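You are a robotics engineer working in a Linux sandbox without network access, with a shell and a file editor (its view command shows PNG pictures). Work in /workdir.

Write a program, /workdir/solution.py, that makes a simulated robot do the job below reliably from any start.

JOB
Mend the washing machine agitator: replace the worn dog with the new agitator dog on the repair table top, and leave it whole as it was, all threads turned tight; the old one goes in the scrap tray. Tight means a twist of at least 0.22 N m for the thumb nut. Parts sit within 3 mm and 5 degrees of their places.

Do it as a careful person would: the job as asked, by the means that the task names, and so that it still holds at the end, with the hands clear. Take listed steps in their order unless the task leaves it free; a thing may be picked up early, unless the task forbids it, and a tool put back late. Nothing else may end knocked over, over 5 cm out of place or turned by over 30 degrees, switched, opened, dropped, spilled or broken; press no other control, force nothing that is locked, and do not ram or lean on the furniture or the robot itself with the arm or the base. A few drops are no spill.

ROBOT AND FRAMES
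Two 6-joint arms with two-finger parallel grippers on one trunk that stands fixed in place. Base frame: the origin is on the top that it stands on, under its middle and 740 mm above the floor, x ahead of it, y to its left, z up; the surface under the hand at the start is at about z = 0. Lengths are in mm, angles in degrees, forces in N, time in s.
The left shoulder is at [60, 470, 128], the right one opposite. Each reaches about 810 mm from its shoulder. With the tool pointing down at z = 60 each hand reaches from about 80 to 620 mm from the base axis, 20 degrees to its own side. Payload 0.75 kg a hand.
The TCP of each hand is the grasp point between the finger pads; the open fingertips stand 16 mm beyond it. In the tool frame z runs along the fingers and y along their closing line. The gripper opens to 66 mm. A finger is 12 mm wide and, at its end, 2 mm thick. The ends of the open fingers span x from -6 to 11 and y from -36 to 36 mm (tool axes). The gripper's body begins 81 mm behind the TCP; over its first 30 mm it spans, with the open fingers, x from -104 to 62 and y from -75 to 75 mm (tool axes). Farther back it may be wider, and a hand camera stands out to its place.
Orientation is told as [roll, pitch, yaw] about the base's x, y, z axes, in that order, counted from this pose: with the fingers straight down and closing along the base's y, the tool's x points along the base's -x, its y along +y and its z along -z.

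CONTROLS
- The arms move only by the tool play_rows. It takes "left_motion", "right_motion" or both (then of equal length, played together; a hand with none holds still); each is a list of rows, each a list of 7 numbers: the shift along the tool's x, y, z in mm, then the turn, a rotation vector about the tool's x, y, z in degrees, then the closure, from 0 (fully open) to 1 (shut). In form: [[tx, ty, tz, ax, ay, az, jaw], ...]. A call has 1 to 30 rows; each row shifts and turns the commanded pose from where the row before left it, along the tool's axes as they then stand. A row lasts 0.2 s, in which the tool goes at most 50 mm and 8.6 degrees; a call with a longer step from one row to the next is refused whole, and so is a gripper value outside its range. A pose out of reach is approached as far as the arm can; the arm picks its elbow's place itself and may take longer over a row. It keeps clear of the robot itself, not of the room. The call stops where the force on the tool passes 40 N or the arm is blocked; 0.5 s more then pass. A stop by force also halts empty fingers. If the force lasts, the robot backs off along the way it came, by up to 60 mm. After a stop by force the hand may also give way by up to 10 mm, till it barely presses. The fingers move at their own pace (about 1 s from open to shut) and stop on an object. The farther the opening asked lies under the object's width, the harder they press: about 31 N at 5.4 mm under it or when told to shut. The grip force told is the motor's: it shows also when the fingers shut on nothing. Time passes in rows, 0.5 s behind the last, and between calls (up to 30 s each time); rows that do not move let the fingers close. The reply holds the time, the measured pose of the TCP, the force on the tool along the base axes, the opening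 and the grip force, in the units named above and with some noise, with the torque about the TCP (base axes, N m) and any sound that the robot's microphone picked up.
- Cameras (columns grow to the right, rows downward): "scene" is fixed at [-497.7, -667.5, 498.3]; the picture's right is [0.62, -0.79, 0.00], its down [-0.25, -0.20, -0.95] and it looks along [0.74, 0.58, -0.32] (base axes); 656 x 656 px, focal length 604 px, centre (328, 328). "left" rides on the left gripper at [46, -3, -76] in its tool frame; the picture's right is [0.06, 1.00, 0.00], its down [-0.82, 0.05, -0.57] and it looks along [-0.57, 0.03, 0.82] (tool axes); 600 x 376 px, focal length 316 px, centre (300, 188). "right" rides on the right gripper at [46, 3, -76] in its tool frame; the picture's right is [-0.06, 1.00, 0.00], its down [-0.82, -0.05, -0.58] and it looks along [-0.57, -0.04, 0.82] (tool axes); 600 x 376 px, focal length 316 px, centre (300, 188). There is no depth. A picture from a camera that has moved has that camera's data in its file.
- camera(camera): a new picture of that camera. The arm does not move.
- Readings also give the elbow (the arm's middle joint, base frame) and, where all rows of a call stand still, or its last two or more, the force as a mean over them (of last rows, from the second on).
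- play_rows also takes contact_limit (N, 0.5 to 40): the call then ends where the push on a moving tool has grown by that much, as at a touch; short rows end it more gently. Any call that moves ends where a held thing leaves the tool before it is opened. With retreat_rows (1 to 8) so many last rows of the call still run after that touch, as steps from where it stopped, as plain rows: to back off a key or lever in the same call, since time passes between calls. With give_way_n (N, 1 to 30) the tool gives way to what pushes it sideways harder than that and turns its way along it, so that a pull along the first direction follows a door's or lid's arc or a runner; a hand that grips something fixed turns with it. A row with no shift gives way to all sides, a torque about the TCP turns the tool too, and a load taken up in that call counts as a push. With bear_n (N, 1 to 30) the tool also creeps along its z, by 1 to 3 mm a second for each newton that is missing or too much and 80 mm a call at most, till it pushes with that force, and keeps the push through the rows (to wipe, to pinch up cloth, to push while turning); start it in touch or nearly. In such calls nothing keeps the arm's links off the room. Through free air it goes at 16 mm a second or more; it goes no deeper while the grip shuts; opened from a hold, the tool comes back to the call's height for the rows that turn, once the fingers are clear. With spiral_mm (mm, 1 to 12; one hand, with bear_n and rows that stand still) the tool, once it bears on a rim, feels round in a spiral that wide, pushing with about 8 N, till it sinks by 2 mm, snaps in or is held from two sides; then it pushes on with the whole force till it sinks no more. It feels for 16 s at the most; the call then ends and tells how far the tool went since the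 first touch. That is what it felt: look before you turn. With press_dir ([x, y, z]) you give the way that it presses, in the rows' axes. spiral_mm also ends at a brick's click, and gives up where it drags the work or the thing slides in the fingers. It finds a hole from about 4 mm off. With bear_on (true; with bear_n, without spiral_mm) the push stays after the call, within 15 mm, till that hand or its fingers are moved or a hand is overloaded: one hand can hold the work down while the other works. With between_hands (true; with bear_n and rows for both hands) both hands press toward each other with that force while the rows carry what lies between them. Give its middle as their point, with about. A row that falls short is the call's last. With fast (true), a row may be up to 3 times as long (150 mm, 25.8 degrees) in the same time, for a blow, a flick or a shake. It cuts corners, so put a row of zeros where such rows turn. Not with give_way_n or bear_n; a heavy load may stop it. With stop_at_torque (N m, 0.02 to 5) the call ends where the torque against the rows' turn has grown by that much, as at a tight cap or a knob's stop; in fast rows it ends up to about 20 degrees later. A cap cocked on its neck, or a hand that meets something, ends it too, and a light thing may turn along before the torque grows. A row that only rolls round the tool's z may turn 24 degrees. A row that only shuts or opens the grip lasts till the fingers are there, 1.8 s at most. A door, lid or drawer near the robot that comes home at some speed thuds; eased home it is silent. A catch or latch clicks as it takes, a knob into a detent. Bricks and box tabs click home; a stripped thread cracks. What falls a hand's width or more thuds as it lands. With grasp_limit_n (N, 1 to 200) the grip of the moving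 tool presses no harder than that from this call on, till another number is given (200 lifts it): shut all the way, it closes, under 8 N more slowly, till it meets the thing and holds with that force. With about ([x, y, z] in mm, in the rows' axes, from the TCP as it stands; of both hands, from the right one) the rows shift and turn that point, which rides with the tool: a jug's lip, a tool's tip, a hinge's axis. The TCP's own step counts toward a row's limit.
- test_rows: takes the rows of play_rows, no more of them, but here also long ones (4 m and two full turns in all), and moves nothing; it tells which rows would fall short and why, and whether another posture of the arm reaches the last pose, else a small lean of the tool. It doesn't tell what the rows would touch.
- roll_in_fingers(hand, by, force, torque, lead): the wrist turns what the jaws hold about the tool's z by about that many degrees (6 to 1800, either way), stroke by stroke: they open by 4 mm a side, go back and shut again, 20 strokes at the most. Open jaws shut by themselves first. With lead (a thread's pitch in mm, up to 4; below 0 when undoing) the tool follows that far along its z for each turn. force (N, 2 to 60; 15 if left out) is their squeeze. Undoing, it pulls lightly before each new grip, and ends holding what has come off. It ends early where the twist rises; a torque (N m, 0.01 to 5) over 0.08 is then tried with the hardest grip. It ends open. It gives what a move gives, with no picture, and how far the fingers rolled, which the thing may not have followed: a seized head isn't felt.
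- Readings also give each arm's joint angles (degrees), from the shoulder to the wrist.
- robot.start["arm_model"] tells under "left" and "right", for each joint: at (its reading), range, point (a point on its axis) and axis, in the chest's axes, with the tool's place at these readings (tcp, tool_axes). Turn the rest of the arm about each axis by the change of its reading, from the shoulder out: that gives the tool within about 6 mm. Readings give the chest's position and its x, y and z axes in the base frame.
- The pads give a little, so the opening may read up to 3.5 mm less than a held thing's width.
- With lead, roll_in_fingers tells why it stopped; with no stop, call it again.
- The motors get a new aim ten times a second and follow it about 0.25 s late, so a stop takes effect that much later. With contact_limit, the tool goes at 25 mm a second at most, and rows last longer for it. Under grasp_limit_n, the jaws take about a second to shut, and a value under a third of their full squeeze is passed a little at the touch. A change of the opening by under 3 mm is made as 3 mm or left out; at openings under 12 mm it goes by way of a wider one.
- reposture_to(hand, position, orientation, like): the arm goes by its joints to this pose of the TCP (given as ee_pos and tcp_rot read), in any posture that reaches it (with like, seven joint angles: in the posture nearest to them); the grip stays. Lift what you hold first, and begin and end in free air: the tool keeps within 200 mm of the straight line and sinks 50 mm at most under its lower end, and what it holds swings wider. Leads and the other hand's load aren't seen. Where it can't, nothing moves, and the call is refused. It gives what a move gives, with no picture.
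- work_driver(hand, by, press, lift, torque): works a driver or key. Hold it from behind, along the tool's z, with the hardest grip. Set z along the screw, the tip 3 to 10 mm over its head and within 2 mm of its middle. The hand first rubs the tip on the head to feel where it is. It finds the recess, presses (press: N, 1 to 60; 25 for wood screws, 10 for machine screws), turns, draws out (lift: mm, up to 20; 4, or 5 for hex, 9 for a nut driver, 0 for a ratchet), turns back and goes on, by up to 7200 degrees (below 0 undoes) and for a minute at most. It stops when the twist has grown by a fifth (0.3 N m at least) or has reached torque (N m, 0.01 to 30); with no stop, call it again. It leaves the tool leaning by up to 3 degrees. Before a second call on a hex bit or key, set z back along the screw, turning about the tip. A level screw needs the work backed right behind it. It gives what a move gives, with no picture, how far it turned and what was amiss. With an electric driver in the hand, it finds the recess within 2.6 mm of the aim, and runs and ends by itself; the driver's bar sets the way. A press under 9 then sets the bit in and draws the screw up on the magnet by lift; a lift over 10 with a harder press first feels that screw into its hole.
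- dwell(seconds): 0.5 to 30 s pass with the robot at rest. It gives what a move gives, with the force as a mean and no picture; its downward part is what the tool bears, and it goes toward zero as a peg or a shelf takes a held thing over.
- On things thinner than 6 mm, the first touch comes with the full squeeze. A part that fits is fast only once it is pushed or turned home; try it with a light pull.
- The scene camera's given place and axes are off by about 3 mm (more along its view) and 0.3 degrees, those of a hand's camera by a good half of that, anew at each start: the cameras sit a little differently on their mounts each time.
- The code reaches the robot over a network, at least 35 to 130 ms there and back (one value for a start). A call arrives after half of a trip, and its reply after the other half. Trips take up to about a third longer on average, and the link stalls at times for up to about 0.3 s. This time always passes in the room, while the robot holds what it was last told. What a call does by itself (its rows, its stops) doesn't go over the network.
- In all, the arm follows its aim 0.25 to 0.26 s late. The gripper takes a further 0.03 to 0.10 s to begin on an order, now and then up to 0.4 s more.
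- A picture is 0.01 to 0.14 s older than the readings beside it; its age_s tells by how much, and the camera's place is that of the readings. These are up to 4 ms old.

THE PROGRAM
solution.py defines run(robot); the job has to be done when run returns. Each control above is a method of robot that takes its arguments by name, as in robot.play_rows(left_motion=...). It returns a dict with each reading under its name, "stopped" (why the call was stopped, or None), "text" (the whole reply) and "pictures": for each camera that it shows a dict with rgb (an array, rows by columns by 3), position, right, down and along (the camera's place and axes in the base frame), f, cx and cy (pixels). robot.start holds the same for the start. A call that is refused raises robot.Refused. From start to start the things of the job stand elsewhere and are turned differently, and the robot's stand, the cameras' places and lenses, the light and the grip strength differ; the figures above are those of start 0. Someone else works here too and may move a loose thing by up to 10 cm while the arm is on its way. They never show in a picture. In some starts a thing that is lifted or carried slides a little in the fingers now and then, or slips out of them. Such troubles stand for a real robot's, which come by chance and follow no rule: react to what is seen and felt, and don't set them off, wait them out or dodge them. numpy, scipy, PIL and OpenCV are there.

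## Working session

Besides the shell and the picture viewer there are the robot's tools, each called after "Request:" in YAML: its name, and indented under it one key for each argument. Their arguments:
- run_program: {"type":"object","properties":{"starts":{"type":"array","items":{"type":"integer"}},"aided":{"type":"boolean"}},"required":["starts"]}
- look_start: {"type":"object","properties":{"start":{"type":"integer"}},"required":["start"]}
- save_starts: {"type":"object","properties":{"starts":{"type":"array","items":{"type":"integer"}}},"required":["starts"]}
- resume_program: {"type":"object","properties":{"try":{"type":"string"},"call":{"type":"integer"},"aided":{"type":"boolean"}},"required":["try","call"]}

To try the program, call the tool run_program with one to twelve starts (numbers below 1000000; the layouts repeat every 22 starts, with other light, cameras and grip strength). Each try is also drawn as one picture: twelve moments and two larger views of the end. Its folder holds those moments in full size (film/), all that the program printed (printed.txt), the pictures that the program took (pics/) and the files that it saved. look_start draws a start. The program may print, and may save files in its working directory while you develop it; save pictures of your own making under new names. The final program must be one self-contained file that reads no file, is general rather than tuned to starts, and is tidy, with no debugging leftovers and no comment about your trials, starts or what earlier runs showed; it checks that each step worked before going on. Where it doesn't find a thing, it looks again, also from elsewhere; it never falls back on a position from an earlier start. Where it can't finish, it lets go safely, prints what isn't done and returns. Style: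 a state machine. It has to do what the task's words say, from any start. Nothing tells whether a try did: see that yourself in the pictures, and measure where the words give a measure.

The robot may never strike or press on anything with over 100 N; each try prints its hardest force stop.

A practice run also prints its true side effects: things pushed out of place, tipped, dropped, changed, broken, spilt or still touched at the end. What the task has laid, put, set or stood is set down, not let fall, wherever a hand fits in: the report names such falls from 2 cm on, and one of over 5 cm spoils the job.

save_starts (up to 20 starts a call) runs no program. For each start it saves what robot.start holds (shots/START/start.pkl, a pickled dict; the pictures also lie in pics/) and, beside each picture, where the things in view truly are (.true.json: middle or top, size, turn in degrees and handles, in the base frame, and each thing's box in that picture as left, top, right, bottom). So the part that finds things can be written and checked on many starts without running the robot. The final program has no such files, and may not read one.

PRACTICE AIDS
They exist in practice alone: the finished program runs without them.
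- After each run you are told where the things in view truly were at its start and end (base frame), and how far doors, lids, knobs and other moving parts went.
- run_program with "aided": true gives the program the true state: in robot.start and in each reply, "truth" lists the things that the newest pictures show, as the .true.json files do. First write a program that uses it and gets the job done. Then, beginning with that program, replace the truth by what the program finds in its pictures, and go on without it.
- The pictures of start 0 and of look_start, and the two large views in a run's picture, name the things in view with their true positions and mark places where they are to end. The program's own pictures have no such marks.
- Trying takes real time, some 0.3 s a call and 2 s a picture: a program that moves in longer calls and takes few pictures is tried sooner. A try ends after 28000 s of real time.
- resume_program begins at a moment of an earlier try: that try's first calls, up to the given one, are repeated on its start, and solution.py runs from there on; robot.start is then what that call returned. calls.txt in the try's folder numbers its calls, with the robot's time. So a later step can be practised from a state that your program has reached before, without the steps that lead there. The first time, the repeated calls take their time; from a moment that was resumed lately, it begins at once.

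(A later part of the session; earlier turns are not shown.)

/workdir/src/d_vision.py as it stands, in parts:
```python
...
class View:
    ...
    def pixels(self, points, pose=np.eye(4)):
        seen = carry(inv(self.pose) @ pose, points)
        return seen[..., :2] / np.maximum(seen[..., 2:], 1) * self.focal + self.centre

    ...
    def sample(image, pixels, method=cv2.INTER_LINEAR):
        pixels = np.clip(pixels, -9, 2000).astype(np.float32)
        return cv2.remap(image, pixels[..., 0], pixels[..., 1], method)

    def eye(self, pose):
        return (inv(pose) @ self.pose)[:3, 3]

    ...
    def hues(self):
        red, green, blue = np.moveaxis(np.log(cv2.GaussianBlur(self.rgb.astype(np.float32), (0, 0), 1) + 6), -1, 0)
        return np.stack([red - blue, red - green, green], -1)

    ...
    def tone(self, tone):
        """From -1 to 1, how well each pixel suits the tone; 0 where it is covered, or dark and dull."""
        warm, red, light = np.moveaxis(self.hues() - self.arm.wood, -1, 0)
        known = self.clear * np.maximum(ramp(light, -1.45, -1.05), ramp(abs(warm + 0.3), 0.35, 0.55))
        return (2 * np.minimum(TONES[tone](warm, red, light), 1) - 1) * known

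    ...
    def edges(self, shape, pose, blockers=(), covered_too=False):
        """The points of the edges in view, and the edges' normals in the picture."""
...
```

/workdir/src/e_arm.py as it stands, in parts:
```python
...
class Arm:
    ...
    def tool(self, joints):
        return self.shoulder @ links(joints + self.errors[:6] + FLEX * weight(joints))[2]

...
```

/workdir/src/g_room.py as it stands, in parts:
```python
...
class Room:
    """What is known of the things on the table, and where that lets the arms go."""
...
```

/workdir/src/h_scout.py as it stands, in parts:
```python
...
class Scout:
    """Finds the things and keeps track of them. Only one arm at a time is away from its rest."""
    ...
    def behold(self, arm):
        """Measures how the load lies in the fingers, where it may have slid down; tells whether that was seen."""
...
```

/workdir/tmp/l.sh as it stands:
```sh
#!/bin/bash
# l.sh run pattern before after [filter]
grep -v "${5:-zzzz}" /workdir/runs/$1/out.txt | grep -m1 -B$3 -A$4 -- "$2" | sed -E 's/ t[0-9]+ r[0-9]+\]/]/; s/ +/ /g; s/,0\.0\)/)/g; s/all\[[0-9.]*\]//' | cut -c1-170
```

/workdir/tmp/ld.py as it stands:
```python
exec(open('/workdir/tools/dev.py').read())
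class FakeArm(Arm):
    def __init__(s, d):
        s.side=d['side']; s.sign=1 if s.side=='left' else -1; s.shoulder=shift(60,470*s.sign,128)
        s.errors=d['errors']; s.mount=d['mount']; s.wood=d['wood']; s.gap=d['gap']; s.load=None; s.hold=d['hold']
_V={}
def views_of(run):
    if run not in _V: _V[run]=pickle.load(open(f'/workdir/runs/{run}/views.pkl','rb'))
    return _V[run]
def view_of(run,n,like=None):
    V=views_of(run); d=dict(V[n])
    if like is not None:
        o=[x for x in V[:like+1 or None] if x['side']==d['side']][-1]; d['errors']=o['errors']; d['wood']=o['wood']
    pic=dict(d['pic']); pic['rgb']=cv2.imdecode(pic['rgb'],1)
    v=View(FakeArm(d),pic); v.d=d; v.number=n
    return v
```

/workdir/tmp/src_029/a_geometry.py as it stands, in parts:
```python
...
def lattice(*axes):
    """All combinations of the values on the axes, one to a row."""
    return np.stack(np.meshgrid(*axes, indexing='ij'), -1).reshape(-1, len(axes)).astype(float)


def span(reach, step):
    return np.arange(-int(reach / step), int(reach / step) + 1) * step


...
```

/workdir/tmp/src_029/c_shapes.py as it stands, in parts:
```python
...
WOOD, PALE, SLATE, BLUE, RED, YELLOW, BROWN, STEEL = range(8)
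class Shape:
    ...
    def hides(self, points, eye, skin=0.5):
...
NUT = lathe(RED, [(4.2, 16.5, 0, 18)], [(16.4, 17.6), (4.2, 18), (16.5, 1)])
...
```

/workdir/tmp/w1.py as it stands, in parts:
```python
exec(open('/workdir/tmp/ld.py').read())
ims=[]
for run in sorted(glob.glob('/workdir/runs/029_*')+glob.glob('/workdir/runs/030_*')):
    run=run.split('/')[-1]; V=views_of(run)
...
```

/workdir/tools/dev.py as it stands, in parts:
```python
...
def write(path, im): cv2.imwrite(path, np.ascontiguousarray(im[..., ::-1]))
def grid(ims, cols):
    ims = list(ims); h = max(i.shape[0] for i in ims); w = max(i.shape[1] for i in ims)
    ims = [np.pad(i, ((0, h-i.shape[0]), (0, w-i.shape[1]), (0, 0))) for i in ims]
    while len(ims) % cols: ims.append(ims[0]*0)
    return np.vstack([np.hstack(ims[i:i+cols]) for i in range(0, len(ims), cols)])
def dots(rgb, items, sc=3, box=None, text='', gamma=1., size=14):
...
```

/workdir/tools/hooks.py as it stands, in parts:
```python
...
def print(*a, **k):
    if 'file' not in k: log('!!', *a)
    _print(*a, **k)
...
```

View /workdir/tmp/m.png

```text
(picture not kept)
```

View /workdir/runs/030_start1/film.png

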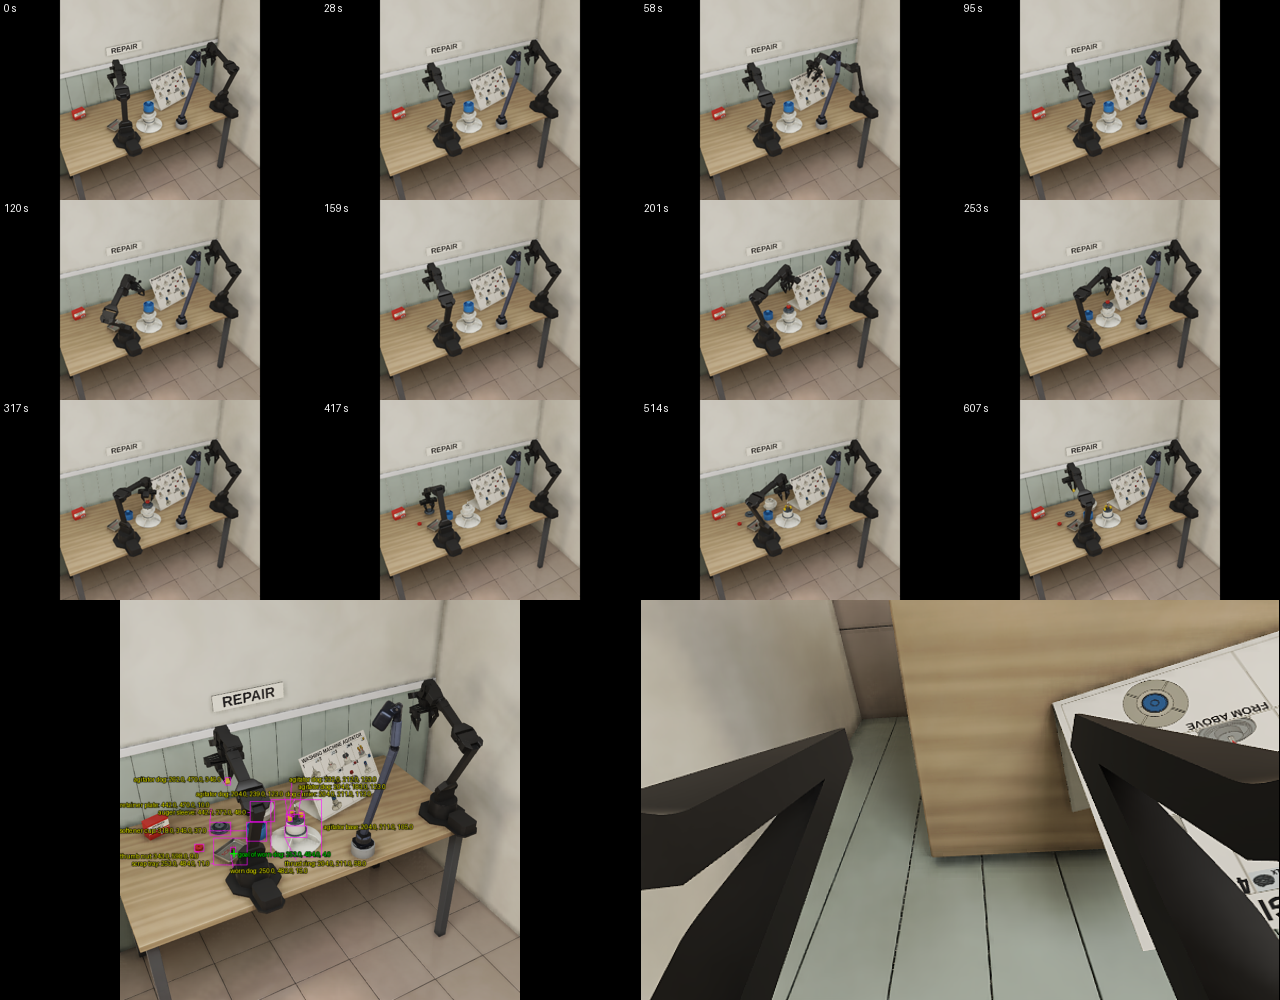

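```bash
cd /workdir; tmp/l.sh 030_start18 'STATE DOG_OUT' 0 75 'settle\|grip 32'
```

```text
[287] STATE DOG_OUT cpu 44 mem 278
[287] scrap_dog 
[289] fly right (220.4,-270.1,256.5|50.0) -> miss [ 0.9 0.38 -0.13] q [ 55. -19. 105. -7. 92. -0.]
[290] grip 66.0 -> 65.8 (221.3,-269.7,256.3|49.9,0.1)
[291] sight agitator (220.4,-270.1,0.5|-147.0) 6.0 -> True (219.8,-271.0,-0.5|-145.0) T(224,-274,0|-54,0) #59 e0.78 c0.28 
[291] gauge worn dog -> -0.75 seat 112.0 T(202,-290,112|-144,0) #59 e1.00 c0.24 
[291] approach worn dog 
[293] fly right (193.7,-289.2,245.8|-145.0,30.0) -> miss [-0.41 1.62 0.69] q [ 71. -43. 128. -24. 68. -147.]
[294] sight agitator (219.8,-271.0,-0.5|-145.0) 14.0 -> True (220.9,-271.2,0.3|-145.0) T(224,-274,0|-54,0) #60 e0.82 c0.52 
[301] lower (194.8,-289.4,136.1|-145.0,30.0) 7.0 -> 0.0 at (194.5,-289.9,136.1|-144.9,29.9) F 2.1
[302] sight agitator (220.9,-271.2,0.3|-145.0) 14.0 -> True (221.8,-269.3,1.1|-145.2) T(224,-274,0|-54,0) #61 e0.70 c0.42 
[306] grip 0.0 -> 24.1 (195.9,-287.2,137.0|-145.2,30.4)
[306] !! While trying to put the worn dog in the scrap tray: the worn dog was missed by the fingers.
[306] recover 
[307] grip 36.1 -> 36.1 (194.6,-287.6,136.2|-145.2,30.0)
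[308] mounted worn dog
[310] fly right (194.0,-297.0,403.4|-100.0,15.0) -> miss [1.92 1.84 0.6 ] q [ 48. -24. 80. 2. 109. 147.]
[311] sight agitator (221.8,-269.3,1.1|-145.2) 20.0 -> True (219.1,-273.3,0.6|-144.0) T(224,-274,0|-54,0) #62 e0.81 c0.56 
[311] gauge worn dog -> 9.0 seat 112.0 T(203,-291,112|-143,0) #62 e0.78 c0.20 
[311] STATE DOG_OUT cpu 46 mem 278
[311] scrap_dog 
[312] fly right (219.1,-273.3,256.6|51.0) -> miss [-0.58 0.48 0.03] q [ 55. -20. 106. -7. 92. -2.]
[313] grip 66.0 -> 66.1 (218.9,-273.0,256.7|51.2,0.2)
[314] sight agitator (219.1,-271.8,0.6|-144.0) 6.0 -> True (219.8,-271.2,-0.3|-144.4) T(224,-274,0|-54,0) #63 e0.78 c0.40 
[314] gauge worn dog -> -1.25 seat 112.0 T(203,-291,112|-143,0) #63 e0.98 c0.41 
[314] approach worn dog 
[316] fly right (193.9,-289.7,245.8|-144.4,30.0) -> miss [-0.66 0.87 -0.79] q [ 70. -44. 128. -23. 68. -149.]
[317] sight agitator (219.8,-271.2,-0.3|-144.4) 14.0 -> True (220.6,-271.5,0.1|-144.2) T(224,-274,0|-54,0) #64 e0.81 c0.54 
[323] lower (194.7,-290.2,135.9|-144.2,30.0) 7.0 -> 0.5 at (194.7,-291.6,136.4|-144.4,30.1) F 3.8
[324] sight agitator (220.6,-271.5,0.1|-144.2) 14.0 -> True (221.8,-269.6,0.7|-144.7) T(224,-274,0|-54,0) #65 e0.67 c0.41 
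[329] grip 0.0 -> 24.1 (195.5,-288.9,136.0|-144.7,29.8)
[329] !! While trying to put the worn dog in the scrap tray: the worn dog was missed by the fingers.
[329] recover 
[330] grip 36.1 -> 36.1 (195.5,-288.2,136.2|-144.6,30.0)
[331] mounted worn dog
[333] fly right (194.2,-297.6,403.1|-100.0,15.0) -> miss [1.87 1.15 1.3 ] q [ 48. -24. 80. 2. 109. 148.]
[334] sight agitator (221.8,-269.6,0.7|-144.7) 20.0 -> True (219.2,-273.3,0.2|-143.5) T(224,-274,0|-54,0) #66 e0.82 c0.57 
[334] gauge worn dog -> 9.0 seat 112.0 T(203,-292,112|-142,0) #66 e0.88 c0.19 
[334] STATE DOG_OUT cpu 47 mem 278
[334] scrap_dog 
[335] fly right (219.2,-273.3,256.2|51.5) -> miss [ 0.8 -1.26 0.76] q [ 54. -20. 106. -7. 92. -2.]
[336] grip 66.0 -> 66.1 (220.4,-274.8,256.9|51.1,0.4)
[337] sight agitator (220.7,-271.8,0.2|-143.5) 6.0 -> True (220.1,-271.1,-0.9|-143.8) T(224,-274,0|-54,0) #67 e0.77 c0.44 
[337] gauge worn dog -> -4.0 seat 112.0 T(203,-292,112|-142,0) #67 e0.79 c0.42 
[337] approach worn dog 
[339] fly right (194.4,-289.9,245.8|-143.8,30.0) -> miss [-0.62 0.83 -0.76] q [ 70. -44. 128. -22. 68. -150.]
[340] sight agitator (220.1,-271.1,-0.9|-143.8) 14.0 -> True (221.3,-271.6,-0.1|-143.9) T(224,-274,0|-54,0) #68 e0.79 c0.50 
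[347] lower (195.6,-290.4,135.7|-143.9,30.0) 7.0 -> 0.3 at (195.5,-291.4,136.0|-143.9,30.1) F 2.5
[348] sight agitator (221.3,-271.6,-0.1|-143.9) 14.0 -> True (222.2,-269.5,0.8|-144.0) T(224,-274,0|-54,0) #69 e0.71 c0.43 
[351] grip 0.0 -> 24.1 (196.1,-288.5,136.5|-143.9,30.2)
[351] !! While trying to put the worn dog in the scrap tray: the worn dog was missed by the fingers.
[351] recover 
[352] grip 36.1 -> 36.1 (196.5,-288.3,136.6|-143.8,30.3)
[353] mounted worn dog
[355] fly right (194.7,-297.7,403.1|-100.0,15.0) -> miss [0.62 1.07 0.91] q [ 48. -24. 81. 3. 109. 147.]
[356] sight agitator (222.2,-269.5,0.8|-144.0) 20.0 -> True (218.8,-273.1,0.3|-144.5) T(224,-274,0|-54,0) #70 e0.79 c0.58 
[356] gauge worn dog -> 9.0 seat 112.0 T(203,-291,112|-143,0) #70 e0.83 c0.15 
[356] STATE DOG_OUT cpu 49 mem 278
[356] scrap_dog 
[357] fly right (218.8,-273.1,256.3|50.5) -> miss [-0.26 0.94 0.47] q [ 55. -20. 106. -7. 92. -1.]
[358] grip 66.0 -> 66.1 (218.9,-272.4,256.8|50.5,0.2)
[359] sight agitator (220.3,-271.6,0.3|-144.5) 6.0 -> True (220.2,-271.2,-0.7|-144.6) T(224,-274,0|-54,0) #71 e0.76 c0.43 
[359] gauge worn dog -> -1.5 seat 112.0 T(203,-291,112|-143,0) #71 e0.95 c0.39 
[359] approach worn dog 
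[361] fly right (194.3,-289.7,245.8|-144.6,30.0) -> miss [-0.59 1.19 -0.37] q [ 71. -43. 128. -23. 68. -148.]
[362] sight agitator (220.2,-271.2,-0.7|-144.6) 14.0 -> True (221.0,-271.5,0.1|-144.8) T(224,-274,0|-54,0) #72 e0.78 c0.51 
[367] lower (195.0,-289.8,135.8|-144.8,30.0) 7.0 -> 0.1 at (194.2,-291.2,136.0|-144.8,29.9) F 1.3
[368] sight agitator (221.0,-271.5,0.1|-144.8) 14.0 -> True (222.0,-269.7,0.9|-144.7) T(224,-274,0|-54,0) #73 e0.71 c0.47 
[374] grip 0.0 -> 24.1 (194.5,-287.4,135.8|-144.3,30.4)
[374] !! While trying to put the worn dog in the scrap tray: the worn dog was missed by the fingers.
[374] recover 
[375] grip 36.1 -> 36.1 (194.8,-286.8,136.1|-144.2,30.6)
[376] mounted worn dog
[378] fly right (194.3,-297.7,403.3|-100.0,15.0) -> miss [0.98 1.2 1.15] q [ 48. -25. 81. 2. 109. 147.]
[379] sight agitator (222.0,-269.7,0.9|-144.7) 20.0 -> True (219.2,-273.0,0.4|-144.5) T(224,-274,0|-54,0) #74 e0.82 c0.60 
[379] gauge worn dog -> -5.25 seat 112.0 T(202,-290,112|-144,0) #74 e0.80 c0.34 
```

```bash
cd /workdir; tmp/l.sh 030_start18 'STATE DOG_IN' 0 32; echo; tmp/l.sh 029_start0 'STATE DOG_IN' 0 40 settle; cat runs/029_start0/printed.txt
```

```text
[420] STATE DOG_IN cpu 52 mem 278
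[420] put_on new dog
[422] fly right (199.2,-284.9,245.0|34.8) -> miss [0.01 0.51 1.23] q [ 57. -24. 111. -7. 91. 17.]
[423] sight agitator (221.6,-269.2,1.1|-145.2) 14.0 -> True (220.1,-271.1,-0.9|-146.1) T(224,-274,0|-54,0) #82 e0.77 c0.59 
[423] approach new dog 
[424] grip 32.0 -> 31.9 (199.2,-284.3,246.2|34.8,0.2)
[426] fly right (19.7,-191.0,56.8|-163.4,52.0) -> miss [ 0.02 -1.04 2.18] q [ 74. 15. 123. 34. 78. -148.]
[427] sight new dog (12.9,-193.0,0.3|16.6) 14.0 -> True (9.4,-194.6,-0.4|105.3) T(19,-205,0|105,0) #83 e0.80 c0.69 all[0.56, 0.8, 0.61, 0.54]
[428] grip 32.0 -> 31.9 (19.8,-191.9,59.0|-164.2,51.7)
[429] fly right (16.3,-192.7,56.1|-164.7,52.0) -> miss [-0.05 0.27 0.31] q [ 75. 15. 124. 35. 77. -147.]
[430] sight new dog (9.4,-194.6,-0.4|105.3) 14.0 -> True (11.1,-194.1,0.4|100.8) T(19,-205,0|105,0) #84 e0.61 c0.67 all[0.61, 0.58, 0.61, 0.55]
[431] settle (18.1,-192.8,49.9|-169.2,52.0) 1.5 3.0 -> [-0.8 0.24 -0.23 -0.01 -0.06 -0.33]
[435] lower (18.1,-192.8,21.9|-169.2,52.0) 7.0 -> 2.2 at (18.5,-192.7,24.1|-169.4,51.6) F 2.9
[436] sight new dog (11.1,-194.1,0.4|100.8) 14.0 -> True (10.5,-192.5,0.8|92.4) T(19,-205,0|105,0) #85 e0.60 c0.53 all[0.6, 0.61, 0.6, 0.67]
[436] !! While trying to set in the new dog: row 1 steps farther than a row can; nothing moved.
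[436] recover 
[437] grip 43.9 -> 43.7 (17.9,-192.4,23.2|-169.4,51.6)
[438] locate agitator
[440] fly right (218.9,-279.3,413.9|-100.0,15.0) -> miss [12.78 30.71 -5.21] q [ 48. -13. 70. 5. 110. 141.]
[441] sight agitator (220.1,-271.1,-0.9|-146.1) 67.0 -> True (219.1,-272.6,-0.9|-145.9) T(224,-274,0|-54,0) #86 e0.81 c0.71 
[441] STATE DOG_IN cpu 55 mem 278
[441] put_on new dog
[441] !! While trying to set in the new dog: row 1 steps farther than a row can; nothing moved.
[441] recover 
[442] grip 55.7 -> 55.7 (231.9,-248.1,408.8|-92.2,15.6)
[442] locate agitator
[442] !! While trying to set in the new dog: row 1 steps farther than a row can; nothing moved.
[442] recover 
[443] grip 67.7 -> 65.8 (231.4,-248.5,408.7|-92.0,15.4)
[443] locate agitator
[444] fly right (217.9,-280.8,413.9|-100.0,15.0) -> miss [13.83 34.01 -5.42] q [ 48. -12. 69. 5. 109. 141.]
[445] sight agitator (219.1,-272.6,-0.9|-145.9) 67.0 -> True (219.4,-272.4,-0.7|-145.2) T(224,-274,0|-54,0) #87 e0.80 c0.72 
[445] STATE DOG_IN cpu 56 mem 278

While trying to unscrew the nut: the right arm was stopped: stopped in row 5 (right hand): the force on the tool passed its limit at 46 N (the readings are from after the stop); the commanded pose is now the measured one.
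While trying to unscrew the nut: the right arm was stopped: stopped in row 3 (right hand): the force on the tool passed its limit at 53 N (the readings are from after the stop); the commanded pose is now the measured one.
While trying to unscrew the nut: the right arm was stopped: stopped in row 3 (right hand): the force on the tool passed its limit at 47 N (the readings are from after the stop); the commanded pose is now the measured one.
While trying to unscrew the nut: the right arm was stopped: stopped in row 3 (right hand): the force on the tool passed its limit at 46 N (the readings are from after the stop); the commanded pose is now the measured one.
While trying to unscrew the nut: the right arm was stopped: stopped in row 3 (right hand): the force on the tool passed its limit at 47 N (the readings are from after the stop); the commanded pose is now the measured one.
While trying to unscrew the nut: the right arm was stopped: stopped in row 3 (right hand): the force on the tool passed its limit at 60 N (the readings are from after the stop); the commanded pose is now the measured one.
Not done: unscrew the nut; take off the retainer; take off the sleeve; put the worn dog in the scrap tray; set in the new dog; put on the sleeve; put on the retainer; screw the nut tight; press on the cup; slide the agitator back.
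```

```bash
cd /workdir; tmp/l.sh 030_start4 'insert left new\|insert right new' 3 24; for r in 3 5 7 8 11 16; do tmp/l.sh 030_start$r 'insert left new\|insert right new' 0 14 'fly\|grip\|release\|STATE\|put_on\|approach'| grep -v 'sleeve' | head -8; done
```

```text
[386] lift right
[388] pull 25.0 -> True F -3.0 (282.3,-451.9,28.4|-96.7,0.2)
[391] behold new dog change [-1.07 0.65 1.45 0.27 0.29 0.51] hold [-1.18 0.65 25.77] (281.9,-453.5,30.7|82.7,0.2) T(273,-449,34|83,0) #74 e0.80 c0.55 
[391] insert right new dog 3.0
[393] fly right (186.5,-236.6,247.8|-36.6,0.4) -> miss [ 2.61 1.27 -1.45] q [ 60. -17. 105. 3. 95. 99.]
[394] behold new dog change [ 0.47 0.39 -0.93 -0.01 -0.31 -0.54] hold [-0.71 1.03 24.84] (190.4,-235.1,221.5|143.2,0.8) T(182,-233,224|143,0) #75 e0.81 c0.58 
[401] settle (186.7,-237.2,146.0|-37.1,0.3) 0.5 6.0 -> [ 0.69 -0.54 -0.18 -0.25 -0.04 -0.16]
[405] lower (186.7,-237.2,129.0|-37.1,0.3) 2.5 -> 10.9 at (186.8,-236.5,139.9|-37.3,0.5) F 11.1
[405] release right
[407] grip 32.0 -> 32.0 (186.5,-236.3,140.1|-37.3,0.6)
[409] sight agitator (209.8,-253.3,0.1|142.9) 14.0 -> True (209.7,-253.2,0.1|142.5) T(205,-253,0|-128,0) #76 e0.72 c0.69 
[409] gauge new dog -> 8.0 seat 112.0 T(186,-238,111|143,56) #76 e0.61 c0.86 
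[409] !! While trying to set in the new dog: the new dog is not on its seat.
[409] recover 
[410] grip 43.7 -> 43.7 (261.3,469.2,360.1|-0.3,0.1)
[411] grip 44.0 -> 44.2 (187.0,-235.0,245.0|-37.5,0.3)
[412] mounted new dog
[413] fly right (122.8,-353.5,369.5|60.0,15.0) -> miss [ 0.71 5.2 -1.09] q [ 63. -43. 98. 2. 112. 4.]
[414] sight agitator (209.7,-253.2,0.1|142.5) 20.0 -> True (209.4,-253.9,-0.3|143.0) T(205,-253,0|-128,0) #77 e0.76 c0.60 
[414] gauge new dog -> -7.25 seat 112.0 T(186,-238,111|143,56) #77 e0.69 c0.65 
[414] STATE DOG_IN cpu 35 mem 277
[414] put_on new dog
[414] STATE SLEEVE_ON cpu 35 mem 277
[414] put_on sleeve
[415] fly right (209.4,-253.9,245.0|60.5) -> miss [ 0.81 -0.07 0.14] q [ 54. -18. 106. 3. 94. -4.]
[416] sight agitator (209.4,-253.9,-0.3|143.0) 14.0 -> True (209.9,-252.9,-0.3|142.9) T(205,-253,0|-128,0) #78 e0.73 c0.42 
[416] approach sleeve 
[417] grip 66.0 -> 66.0 (210.1,-253.9,245.2|60.3)
[389] insert left new dog 3.0
[392] behold new dog change [ 1.27 -0.19 -1.57 0.58 0.87 -0.62] hold [ 2.22 -0.03 23.45] (165.4,241.1,222.3|158.0,1.2) T(165,236,222|157,0) #75 e0.78 c0.57 
[395] settle (169.3,240.4,144.4|-23.0,1.6) 0.5 6.0 -> [-0.27 0.01 -0.74 0.48 -0.03 -0.02]
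[400] lower (169.3,240.4,127.4|-23.0,1.6) 2.5 -> 9.4 at (169.5,240.1,136.8|-23.2,1.8) F 14.1
[404] sight agitator (193.2,230.6,-0.1|157.3) 14.0 -> True (193.2,230.5,-0.0|163.0) T(193,225,0|-113,0) #76 e0.67 c0.57 
[404] gauge new dog -> 0.5 seat 112.0 T(166,233,112|163,0) #76 e0.91 c0.83 
[406] sight agitator (193.2,230.5,-0.0|163.0) 14.0 -> True (192.6,230.5,-0.2|163.0) T(193,225,0|-113,0) #77 e0.66 c0.40 
[411] settle (414.8,326.2,126.1|0.0) 1.5 3.0 -> [-0.42 -0.4 0.58 0.07 -0.06 -0.06]
[356] insert right new dog 3.0
[359] behold new dog change [ 0.7 0.23 -1.2 -0.27 -0.35 -0.45] hold [-0.32 -0.37 26.32] (177.5,-235.2,221.1|-145.3,0.4) T(178,-235,221|-146,1) #70 e0.83 c0.51 
[366] settle (175.9,-234.5,146.8|33.5,1.1) 0.5 6.0 -> [-0.26 -0.38 -0.01 0.21 -0.03 0.15]
[371] lower (175.9,-234.5,129.8|33.5,1.1) 2.5 -> 8.4 at (175.9,-234.1,138.2|33.5,1.1) F 13.8
[375] sight agitator (199.5,-219.1,-0.5|-145.7) 14.0 -> True (199.5,-219.1,-0.6|-145.3) T(201,-218,0|-56,0) #71 e0.66 c0.65 
[375] gauge new dog -> 0.25 seat 112.0 T(178,-234,112|-146,0) #71 e0.90 c0.94 
[377] sight agitator (199.5,-219.1,-0.6|-145.3) 14.0 -> True (199.0,-218.8,-0.4|-145.5) T(201,-218,0|-56,0) #72 e0.62 c0.43 
[383] settle (440.1,-251.0,127.6|30.0) 1.5 3.0 -> [ 0.05 0.89 -0.76 -0.08 -0.09 0.23]
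[395] insert left new dog 3.0
[398] behold new dog change [-0.03 0.54 0.51 0.41 1.05 -0.46] hold [ 0.4 -0.53 23.12] (180.9,229.7,220.8|-145.5,1.1) T(178,231,221|-146,1) #80 e0.85 c0.54 
[403] settle (180.9,229.8,144.4|33.7,0.8) 0.5 6.0 -> [-0.1 0.11 -0.16 -0.3 0.03 0.07]
[409] lower (180.9,229.8,127.4|33.7,0.8) 2.5 -> 7.6 at (181.0,230.6,135.1|33.9,0.7) F 15.5
[413] sight agitator (203.7,244.8,0.3|-145.9) 14.0 -> True (203.7,244.6,0.5|-145.9) T(202,246,0|-55,0) #81 e0.74 c0.58 
[413] gauge new dog -> 1.0 seat 112.0 T(178,231,112|-146,0) #81 e0.82 c0.82 
[415] sight agitator (203.7,244.6,0.5|-145.9) 14.0 -> True (203.9,244.9,0.1|-146.1) T(202,246,0|-55,0) #82 e0.78 c0.42 
[420] settle (439.5,300.5,127.6|0.1) 1.5 3.0 -> [-0.49 0.48 0.92 0.2 -0.07 -0.1 ]
[384] insert left new dog 3.0
[387] behold new dog change [ 0.93 -0.24 -1.08 0.34 0.37 -0.14] hold [ 0.39 0.18 24.5 ] (157.3,236.9,226.6|163.2,0.4) T(146,237,227|163,0) #75 e0.81 c0.59 
[389] settle (159.4,237.5,144.9|-17.4,0.8) 0.5 6.0 -> [-0. 0.35 0.69 -0.54 0.19 0.35]
[395] lower (159.4,237.5,127.9|-17.4,0.8) 2.5 -> 8.4 at (159.1,236.8,136.4|-17.5,0.9) F 8.4
[399] sight agitator (185.6,229.9,-0.6|163.2) 14.0 -> True (186.0,229.8,-0.8|163.4) T(175,230,0|-106,0) #76 e0.73 c0.64 
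[399] gauge new dog -> 0.5 seat 112.0 T(149,238,112|163,0) #76 e0.82 c0.95 
[401] sight agitator (186.0,229.8,-0.8|163.4) 14.0 -> True (185.2,229.5,-0.4|163.4) T(175,230,0|-106,0) #77 e0.72 c0.46 
[407] settle (265.7,600.0,126.9|60.0) 1.5 3.0 -> [-0.1 0.81 0.9 -0.22 -0.16 0.32]
[413] insert left new dog 3.0
[416] behold new dog change [ 1.3 -0.03 -2.16 -0.06 0.04 -0.16] hold [ 0.83 0.51 24.36] (181.8,225.6,222.2|129.0,0.4) T(174,223,221|128,3) #78 e0.72 c0.46 
[420] settle (183.0,226.7,145.1|-51.1,2.6) 0.5 6.0 -> [ 0.44 -0.22 0.11 -0.55 0.26 0.14]
[425] lower (183.0,226.7,128.1|-51.1,2.6) 2.5 -> 9.5 at (183.2,226.2,137.5|-51.3,3.1) F 14.2
[429] sight agitator (200.8,205.5,-0.3|129.0) 14.0 -> True (200.6,205.2,0.2|129.0) T(193,202,0|-141,0) #79 e0.70 c0.63 
[429] gauge new dog -> 3.25 seat 112.0 T(176,223,112|128,0) #79 e0.82 c0.81 
[429] !! While trying to set in the new dog: the new dog is not on its seat.
[429] recover 
[383] insert left new dog 3.0
[386] behold new dog change [ 0.3 -0.02 -0.13 0.12 0.42 -0.09] hold [ 0.44 0.33 25.33] (162.3,238.2,221.1|-159.6,0.3) T(162,236,222|-161,0) #75 e0.85 c0.55 
[393] settle (160.7,239.1,146.0|20.4,1.0) 0.5 6.0 -> [ 0.11 -0.04 0.35 -0.35 -0.04 -0.16]
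[399] lower (160.7,239.1,129.0|20.4,1.0) 2.5 -> 7.4 at (160.5,239.1,136.4|20.3,1.1) F 14.6
[403] sight agitator (186.2,249.1,-0.3|-159.4) 14.0 -> True (186.2,249.0,-0.5|-158.9) T(187,247,0|-68,0) #76 e0.79 c0.60 
[403] gauge new dog -> -3.25 seat 112.0 T(160,237,112|-161,0) #76 e0.87 c0.97 
[405] sight agitator (186.2,249.0,-0.5|-158.9) 14.0 -> True (186.0,249.0,-0.1|-158.9) T(187,247,0|-68,0) #77 e0.74 c0.43 
[411] settle (415.0,324.1,127.2|-0.0) 1.5 3.0 -> [-0.56 -0.6 -0.75 0.1 0.05 0.03]
```

```bash
cd /workdir; cat > tmp/z.py <<'E'
exec(open('/workdir/tmp/ld.py').read())
import sys
# zoomed crops of held parts, with the full outline (no mask)
R=Room(); T={t.name:t for t in (R.cup,R.nut,R.retainer,R.sleeve,R.worn_dog,R.new_dog)}
ims=[]
for a in sys.argv[1:]:
    run,n=a.split(':'); v=view_of(run,int(n)); arm=v.arm; arm.load=T[v.d['load']]; arm.look=lambda:v
    Scout.behold(None,arm); pose=v.tool@arm.hold
    c=v.pixels(np.array([[0,0,11.]]),pose)[0]; box=[c[0]-50,c[1]-55,c[0]+50,c[1]+55]
    p=v.pixels(v.edges(arm.load.shape,pose)[0],pose); q=v.pixels(v.edges(arm.load.shape,pose,covered_too=True)[0],pose)
    ims+=[dots(v.rgb,[],4,box,a[4:],gamma=.6),dots(v.rgb,[(q,(0,255,255)),(p,(255,0,255))],4,box,str(arm.hold[:3,3].round(1)),gamma=.6,size=18)]
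write('tmp/m.png',grid(ims,4))
E
python3 tmp/z.py 030_start4:74 030_start4:75 030_start5:70 030_start11:78
```

```text
(no output)
```

View /workdir/tmp/m.png

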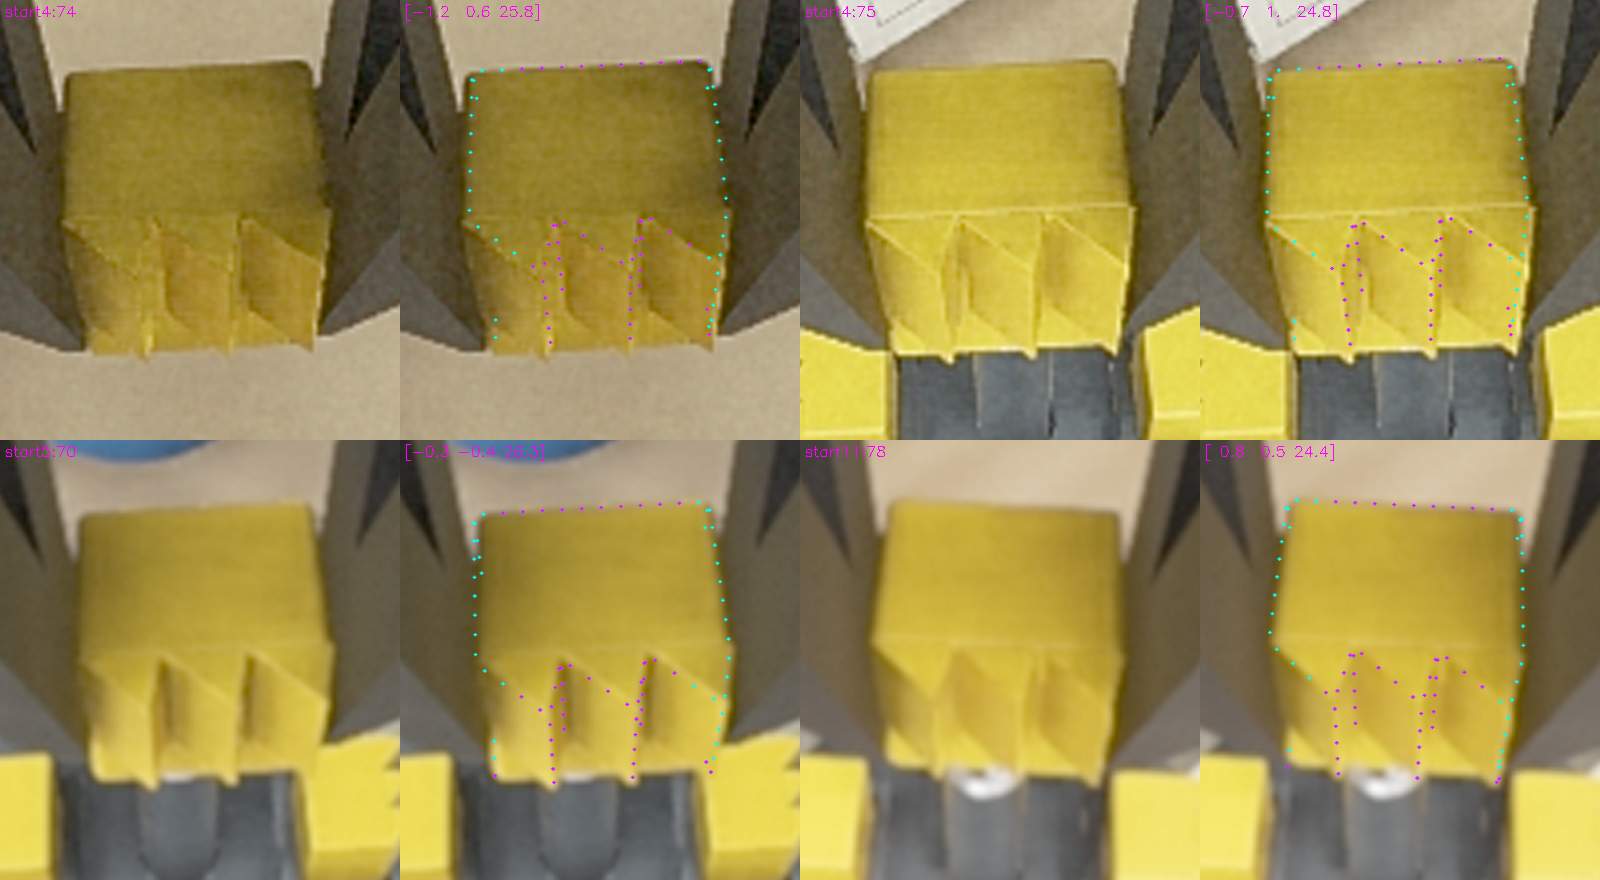

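```bash
cd /workdir; cp -r src tmp/src_030; cat > tmp/w2.py <<'E'
exec(open('/workdir/tmp/ld.py').read())
for run in sorted(glob.glob('/workdir/runs/029_*')+glob.glob('/workdir/runs/030_*')):
    run=run.split('/')[-1]; V=views_of(run)
    ys=span(1100,20); P=lattice(np.arange(100,560,20),ys,[0])
    vs=[view_of(run,n,like=22) for n in range(20)]
    W=np.array([v.sample(v.tone(WOOD),v.pixels(P)[None])[0] for v in vs]).reshape(len(vs),-1,len(ys))
    prof=(W.max(0)>0.1).mean(0)
    print(run[4:].ljust(8),''.join(str(min(9,int(p*10))) for p in prof))
    _V.clear()
print(' '*8,''.join('|' if y%200==0 else ' ' for y in ys),' (ticks: -1000..1000 by 200)')
E
python3 tmp/w2.py; grep -h 'nut.*e0' runs/030_start7/out.txt | grep -v ' sight  *agit' | sed -E 's/ +/ /g' | cut -c1-150 | awk '{print}' | grep -E 'c(-|0\.[012])'
```

```text
start0   000000000000099999999999999865555556666667666543332556679999997878999999999987677889999872000000000000000000000
start10  000000000000000000000000000198888889999999986666666666666666663325676789999988888666668887766656566676899830000
start13  000000049999988777666655555543344434555344532467779999979899999999999999999988888884342050000000000000000000444
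start17  000000000000000000000000000098888899999766555556655655565568998878788999999988887677777987787787776555630000000
start2   000000007877766666666666665544444466556877787989999998888899999999999998789998888885566030000000000000000000023
start21  000000000099999999999887665544444455555545444445999999999987887999999999988766788899921000000000000000000000000
start6   000000000000000005877777665443333334555555688665999876667877899999997889999998877777667766666699990000000000000
start9   000000000000099988777666555544444444556666664565555566799999999997887999999887778889888770000000000000000000000
start1   000000000000000000000000001398888899997655655556666666776568997899888899999999776678888887888777888888997699000
start11  000000000000000000000000000098888889997777666666666656555568999888899988999998666666888777766666667777778000000
start12  000000000000000000988777665555334344555565666669999866665656799999998788799998877776666666666640020000000000000
start14  000000000000000000000000038766543222333333344445555555699999998788898889999996666689999878788888899997600000000
start15  000000000000065554443344444333333566886668999766565566689999999998877899999988788899999999999600000000000000000
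start16  000000000000000000000000000077654444555556555555555556799999997666667677999988876667999999999898999899884000000
start18  000000000000099999999887777766666666777777764656766668999999888889999999999888877889999982000000000000000000034
start3   000000000000000000000000000086665443444445555555556665557999998777888998999999888777788999999999999999999200000
start4   000000028877766666565555555443444556565577766677799999999999978799999999989998888886333100000000000000000003444
start5   000000026666555556665555556554444455999987777777789999999977887999999999999998888885221000000000000000000004434
start7   000000000000000000000000000088887889964455555555555556556699998766677677999988666668999998899999999999999400000
start8   000000000000000000000000033688888899999999999755555556565655322233678899999876667889999999998889999999999987200
              |         |         |         |         |         |         |         |         |         |         |       (ticks: -1000..1000 by 200)
[129 t252 r506] gauge nut -> 0.0 seat 177.0 T(203,244,177|-118,0) #38 e0.65 c0.00 all[0.65]
[136 t264 r554] gauge nut -> 0.5 seat 178.1 T(203,244,178|-179,0) #39 e0.65 c-0.02 all[0.65]
[143 t275 r594] gauge nut -> None seat 179.6 T(203,244,179|120,0) #40 e0.61 c-0.03 all[0.61]
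[166 t311 r663] gauge nut -> -0.25 seat 180.6 T(203,244,180|56,0) #44 e0.73 c-0.02 all[0.73]
[173 t323 r697] gauge nut -> 0.5 seat 181.4 T(203,244,181|-5,0) #45 e0.71 c-0.04 all[0.71]
[186 t342 r745] gauge nut -> None seat 183.0 T(202,245,182|-68,0) #46 e0.67 c-0.09 all[0.67]
[212 t381 r831] gauge nut -> -1.0 seat 184.0 T(202,246,183|-131,0) #50 e0.60 c0.00 all[0.6]
```

```bash
cd /workdir; cat > tmp/r1.py <<'E'
exec(open('/workdir/tmp/ld.py').read())
ims=[]
for run,n in (('030_start7',40),('030_start7',46),('030_start5',40),('030_start16',40)):
    v=view_of(run,n); d=v.d; pose=d['things']['agitator']@d['parts']['nut']
    sk=NUT.skin; sk=sk[~NUT.hides(sk[:,:3],v.eye(pose))]
    px=v.pixels(sk[:,:3],pose); h=v.sample(v.hues()-v.arm.wood,px[None])[0]; t=v.sample(v.tone(RED),px[None])[0]
    print(run,n); print(np.c_[sk[:,2],np.hypot(sk[:,0],sk[:,1]),h,t,v.sample(v.clear,px[None])[0]].round(2)[::3])
    c=px.mean(0); ims.append(dots(v.rgb,[(px,(0,255,0))],3,[c[0]-70,c[1]-70,c[0]+70,c[1]+70]))
write('tmp/m.png',grid(ims,4))
E
python3 tmp/r1.py
```

```text
030_start7 40
[[18.    6.2   0.78  0.93 -1.2   1.    1.  ]
 [18.    6.2   0.23  0.41 -0.3  -0.87  1.  ]
 [18.    6.2   0.15  0.21 -0.59 -1.    1.  ]
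 [18.    6.2   0.07  0.26 -0.12 -1.    1.  ]
 [18.    6.2   0.08  0.27 -0.16 -1.    1.  ]
 [18.    6.2   0.58  0.74 -0.92  1.    1.  ]
 [18.   14.5   0.38  0.55 -0.44  0.46  1.  ]
 [18.   14.5   0.09  0.28 -0.1  -1.    1.  ]
 [18.   14.5   0.01  0.2   0.01 -1.    1.  ]
 [18.   14.5   0.04  0.23 -0.07 -1.    1.  ]
 [18.   14.5   0.35  0.53 -0.5   0.26  1.  ]
 [ 3.   16.5   0.69  0.82 -1.19  1.    1.  ]
 [ 3.   16.5   0.57  0.73 -1.26  1.    1.  ]
 [15.   16.5   0.92  1.   -1.33  1.    1.  ]
 [15.   16.5   0.31  0.49 -0.41 -0.14  1.  ]
 [15.   16.5   0.83  0.93 -1.17  1.    1.  ]]
030_start7 46
[[18.    6.2   0.55  0.71 -0.9   1.    1.  ]
 [18.    6.2   0.23  0.41 -0.32 -0.9   1.  ]
 [18.    6.2  -0.12 -0.   -0.27 -1.    1.  ]
 [18.    6.2   0.09  0.28 -0.14 -1.    1.  ]
 [18.    6.2   0.08  0.27 -0.17 -1.    1.  ]
 [18.    6.2   0.42  0.59 -0.7   0.9   1.  ]
 [18.   14.5   0.37  0.54 -0.45  0.39  1.  ]
 [18.   14.5   0.09  0.27 -0.11 -1.    1.  ]
 [18.   14.5   0.01  0.19  0.   -1.    1.  ]
 [18.   14.5   0.04  0.23 -0.1  -1.    1.  ]
 [18.   14.5   0.35  0.52 -0.49  0.2   1.  ]
 [ 3.   16.5   0.41  0.56 -1.03  0.59  1.  ]
 [ 3.   16.5  -0.18  0.06 -1.19 -0.65  1.  ]
 [15.   16.5   1.01  1.06 -1.35  1.    1.  ]
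 [15.   16.5   0.3   0.48 -0.39 -0.24  1.  ]
 [15.   16.5   0.56  0.69 -0.96  1.    1.  ]]
030_start5 40
[[18.    6.2   1.12  1.2  -1.56  1.    1.  ]
 [18.    6.2   1.17  1.27 -1.48  1.    1.  ]
 [18.    6.2   1.15  1.23 -1.42  1.    1.  ]
 [18.    6.2   1.07  1.18 -1.5   1.    1.  ]
 [18.    6.2  -0.26 -0.08  0.17 -1.    1.  ]
 [18.    6.2   0.98  1.06 -1.66  1.    1.  ]
 [18.   14.5   1.2   1.28 -1.35  1.    1.  ]
 [18.   14.5   1.19  1.27 -1.38  1.    1.  ]
 [18.   14.5   1.07  1.17 -1.45  1.    1.  ]
 [18.   14.5   1.    1.12 -1.59  1.    1.  ]
 [18.   14.5   0.98  1.08 -1.48  1.    1.  ]
 [ 3.   16.5   0.71  0.9  -1.17  1.    1.  ]
 [ 3.   16.5   0.64  0.87 -0.85  1.    1.  ]
 [15.   16.5   1.06  1.15 -1.45  1.    1.  ]
 [15.   16.5   0.94  1.05 -0.99  1.    1.  ]
 [15.   16.5   0.5   0.71 -0.49  1.    1.  ]]
030_start16 40
[[18.    6.2   0.97  1.08 -1.48  1.    1.  ]
 [18.    6.2   0.35  0.57 -0.48  0.65  1.  ]
 [18.    6.2   0.12  0.2  -0.66 -1.    1.  ]
 [18.    6.2   0.07  0.3  -0.17 -1.    1.  ]
 [18.    6.2   0.09  0.32 -0.22 -1.    1.  ]
 [18.    6.2   0.88  1.03 -1.33  1.    1.  ]
 [18.   14.5   0.53  0.72 -0.64  1.    1.  ]
 [18.   14.5   0.22  0.44 -0.25 -0.64  1.  ]
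 [18.   14.5   0.03  0.26 -0.03 -1.    1.  ]
 [18.   14.5   0.11  0.34 -0.23 -1.    1.  ]
 [18.   14.5   0.52  0.71 -0.68  1.    1.  ]
 [ 3.   16.5   0.26  0.47 -1.28 -0.25  1.  ]
 [ 3.   16.5   0.53  0.72 -1.03  1.    1.  ]
 [15.   16.5   0.79  0.87 -1.1   1.    1.  ]
 [15.   16.5   0.15  0.38 -0.32 -1.    1.  ]
 [15.   16.5   0.99  1.06 -1.45  1.    1.  ]]
```

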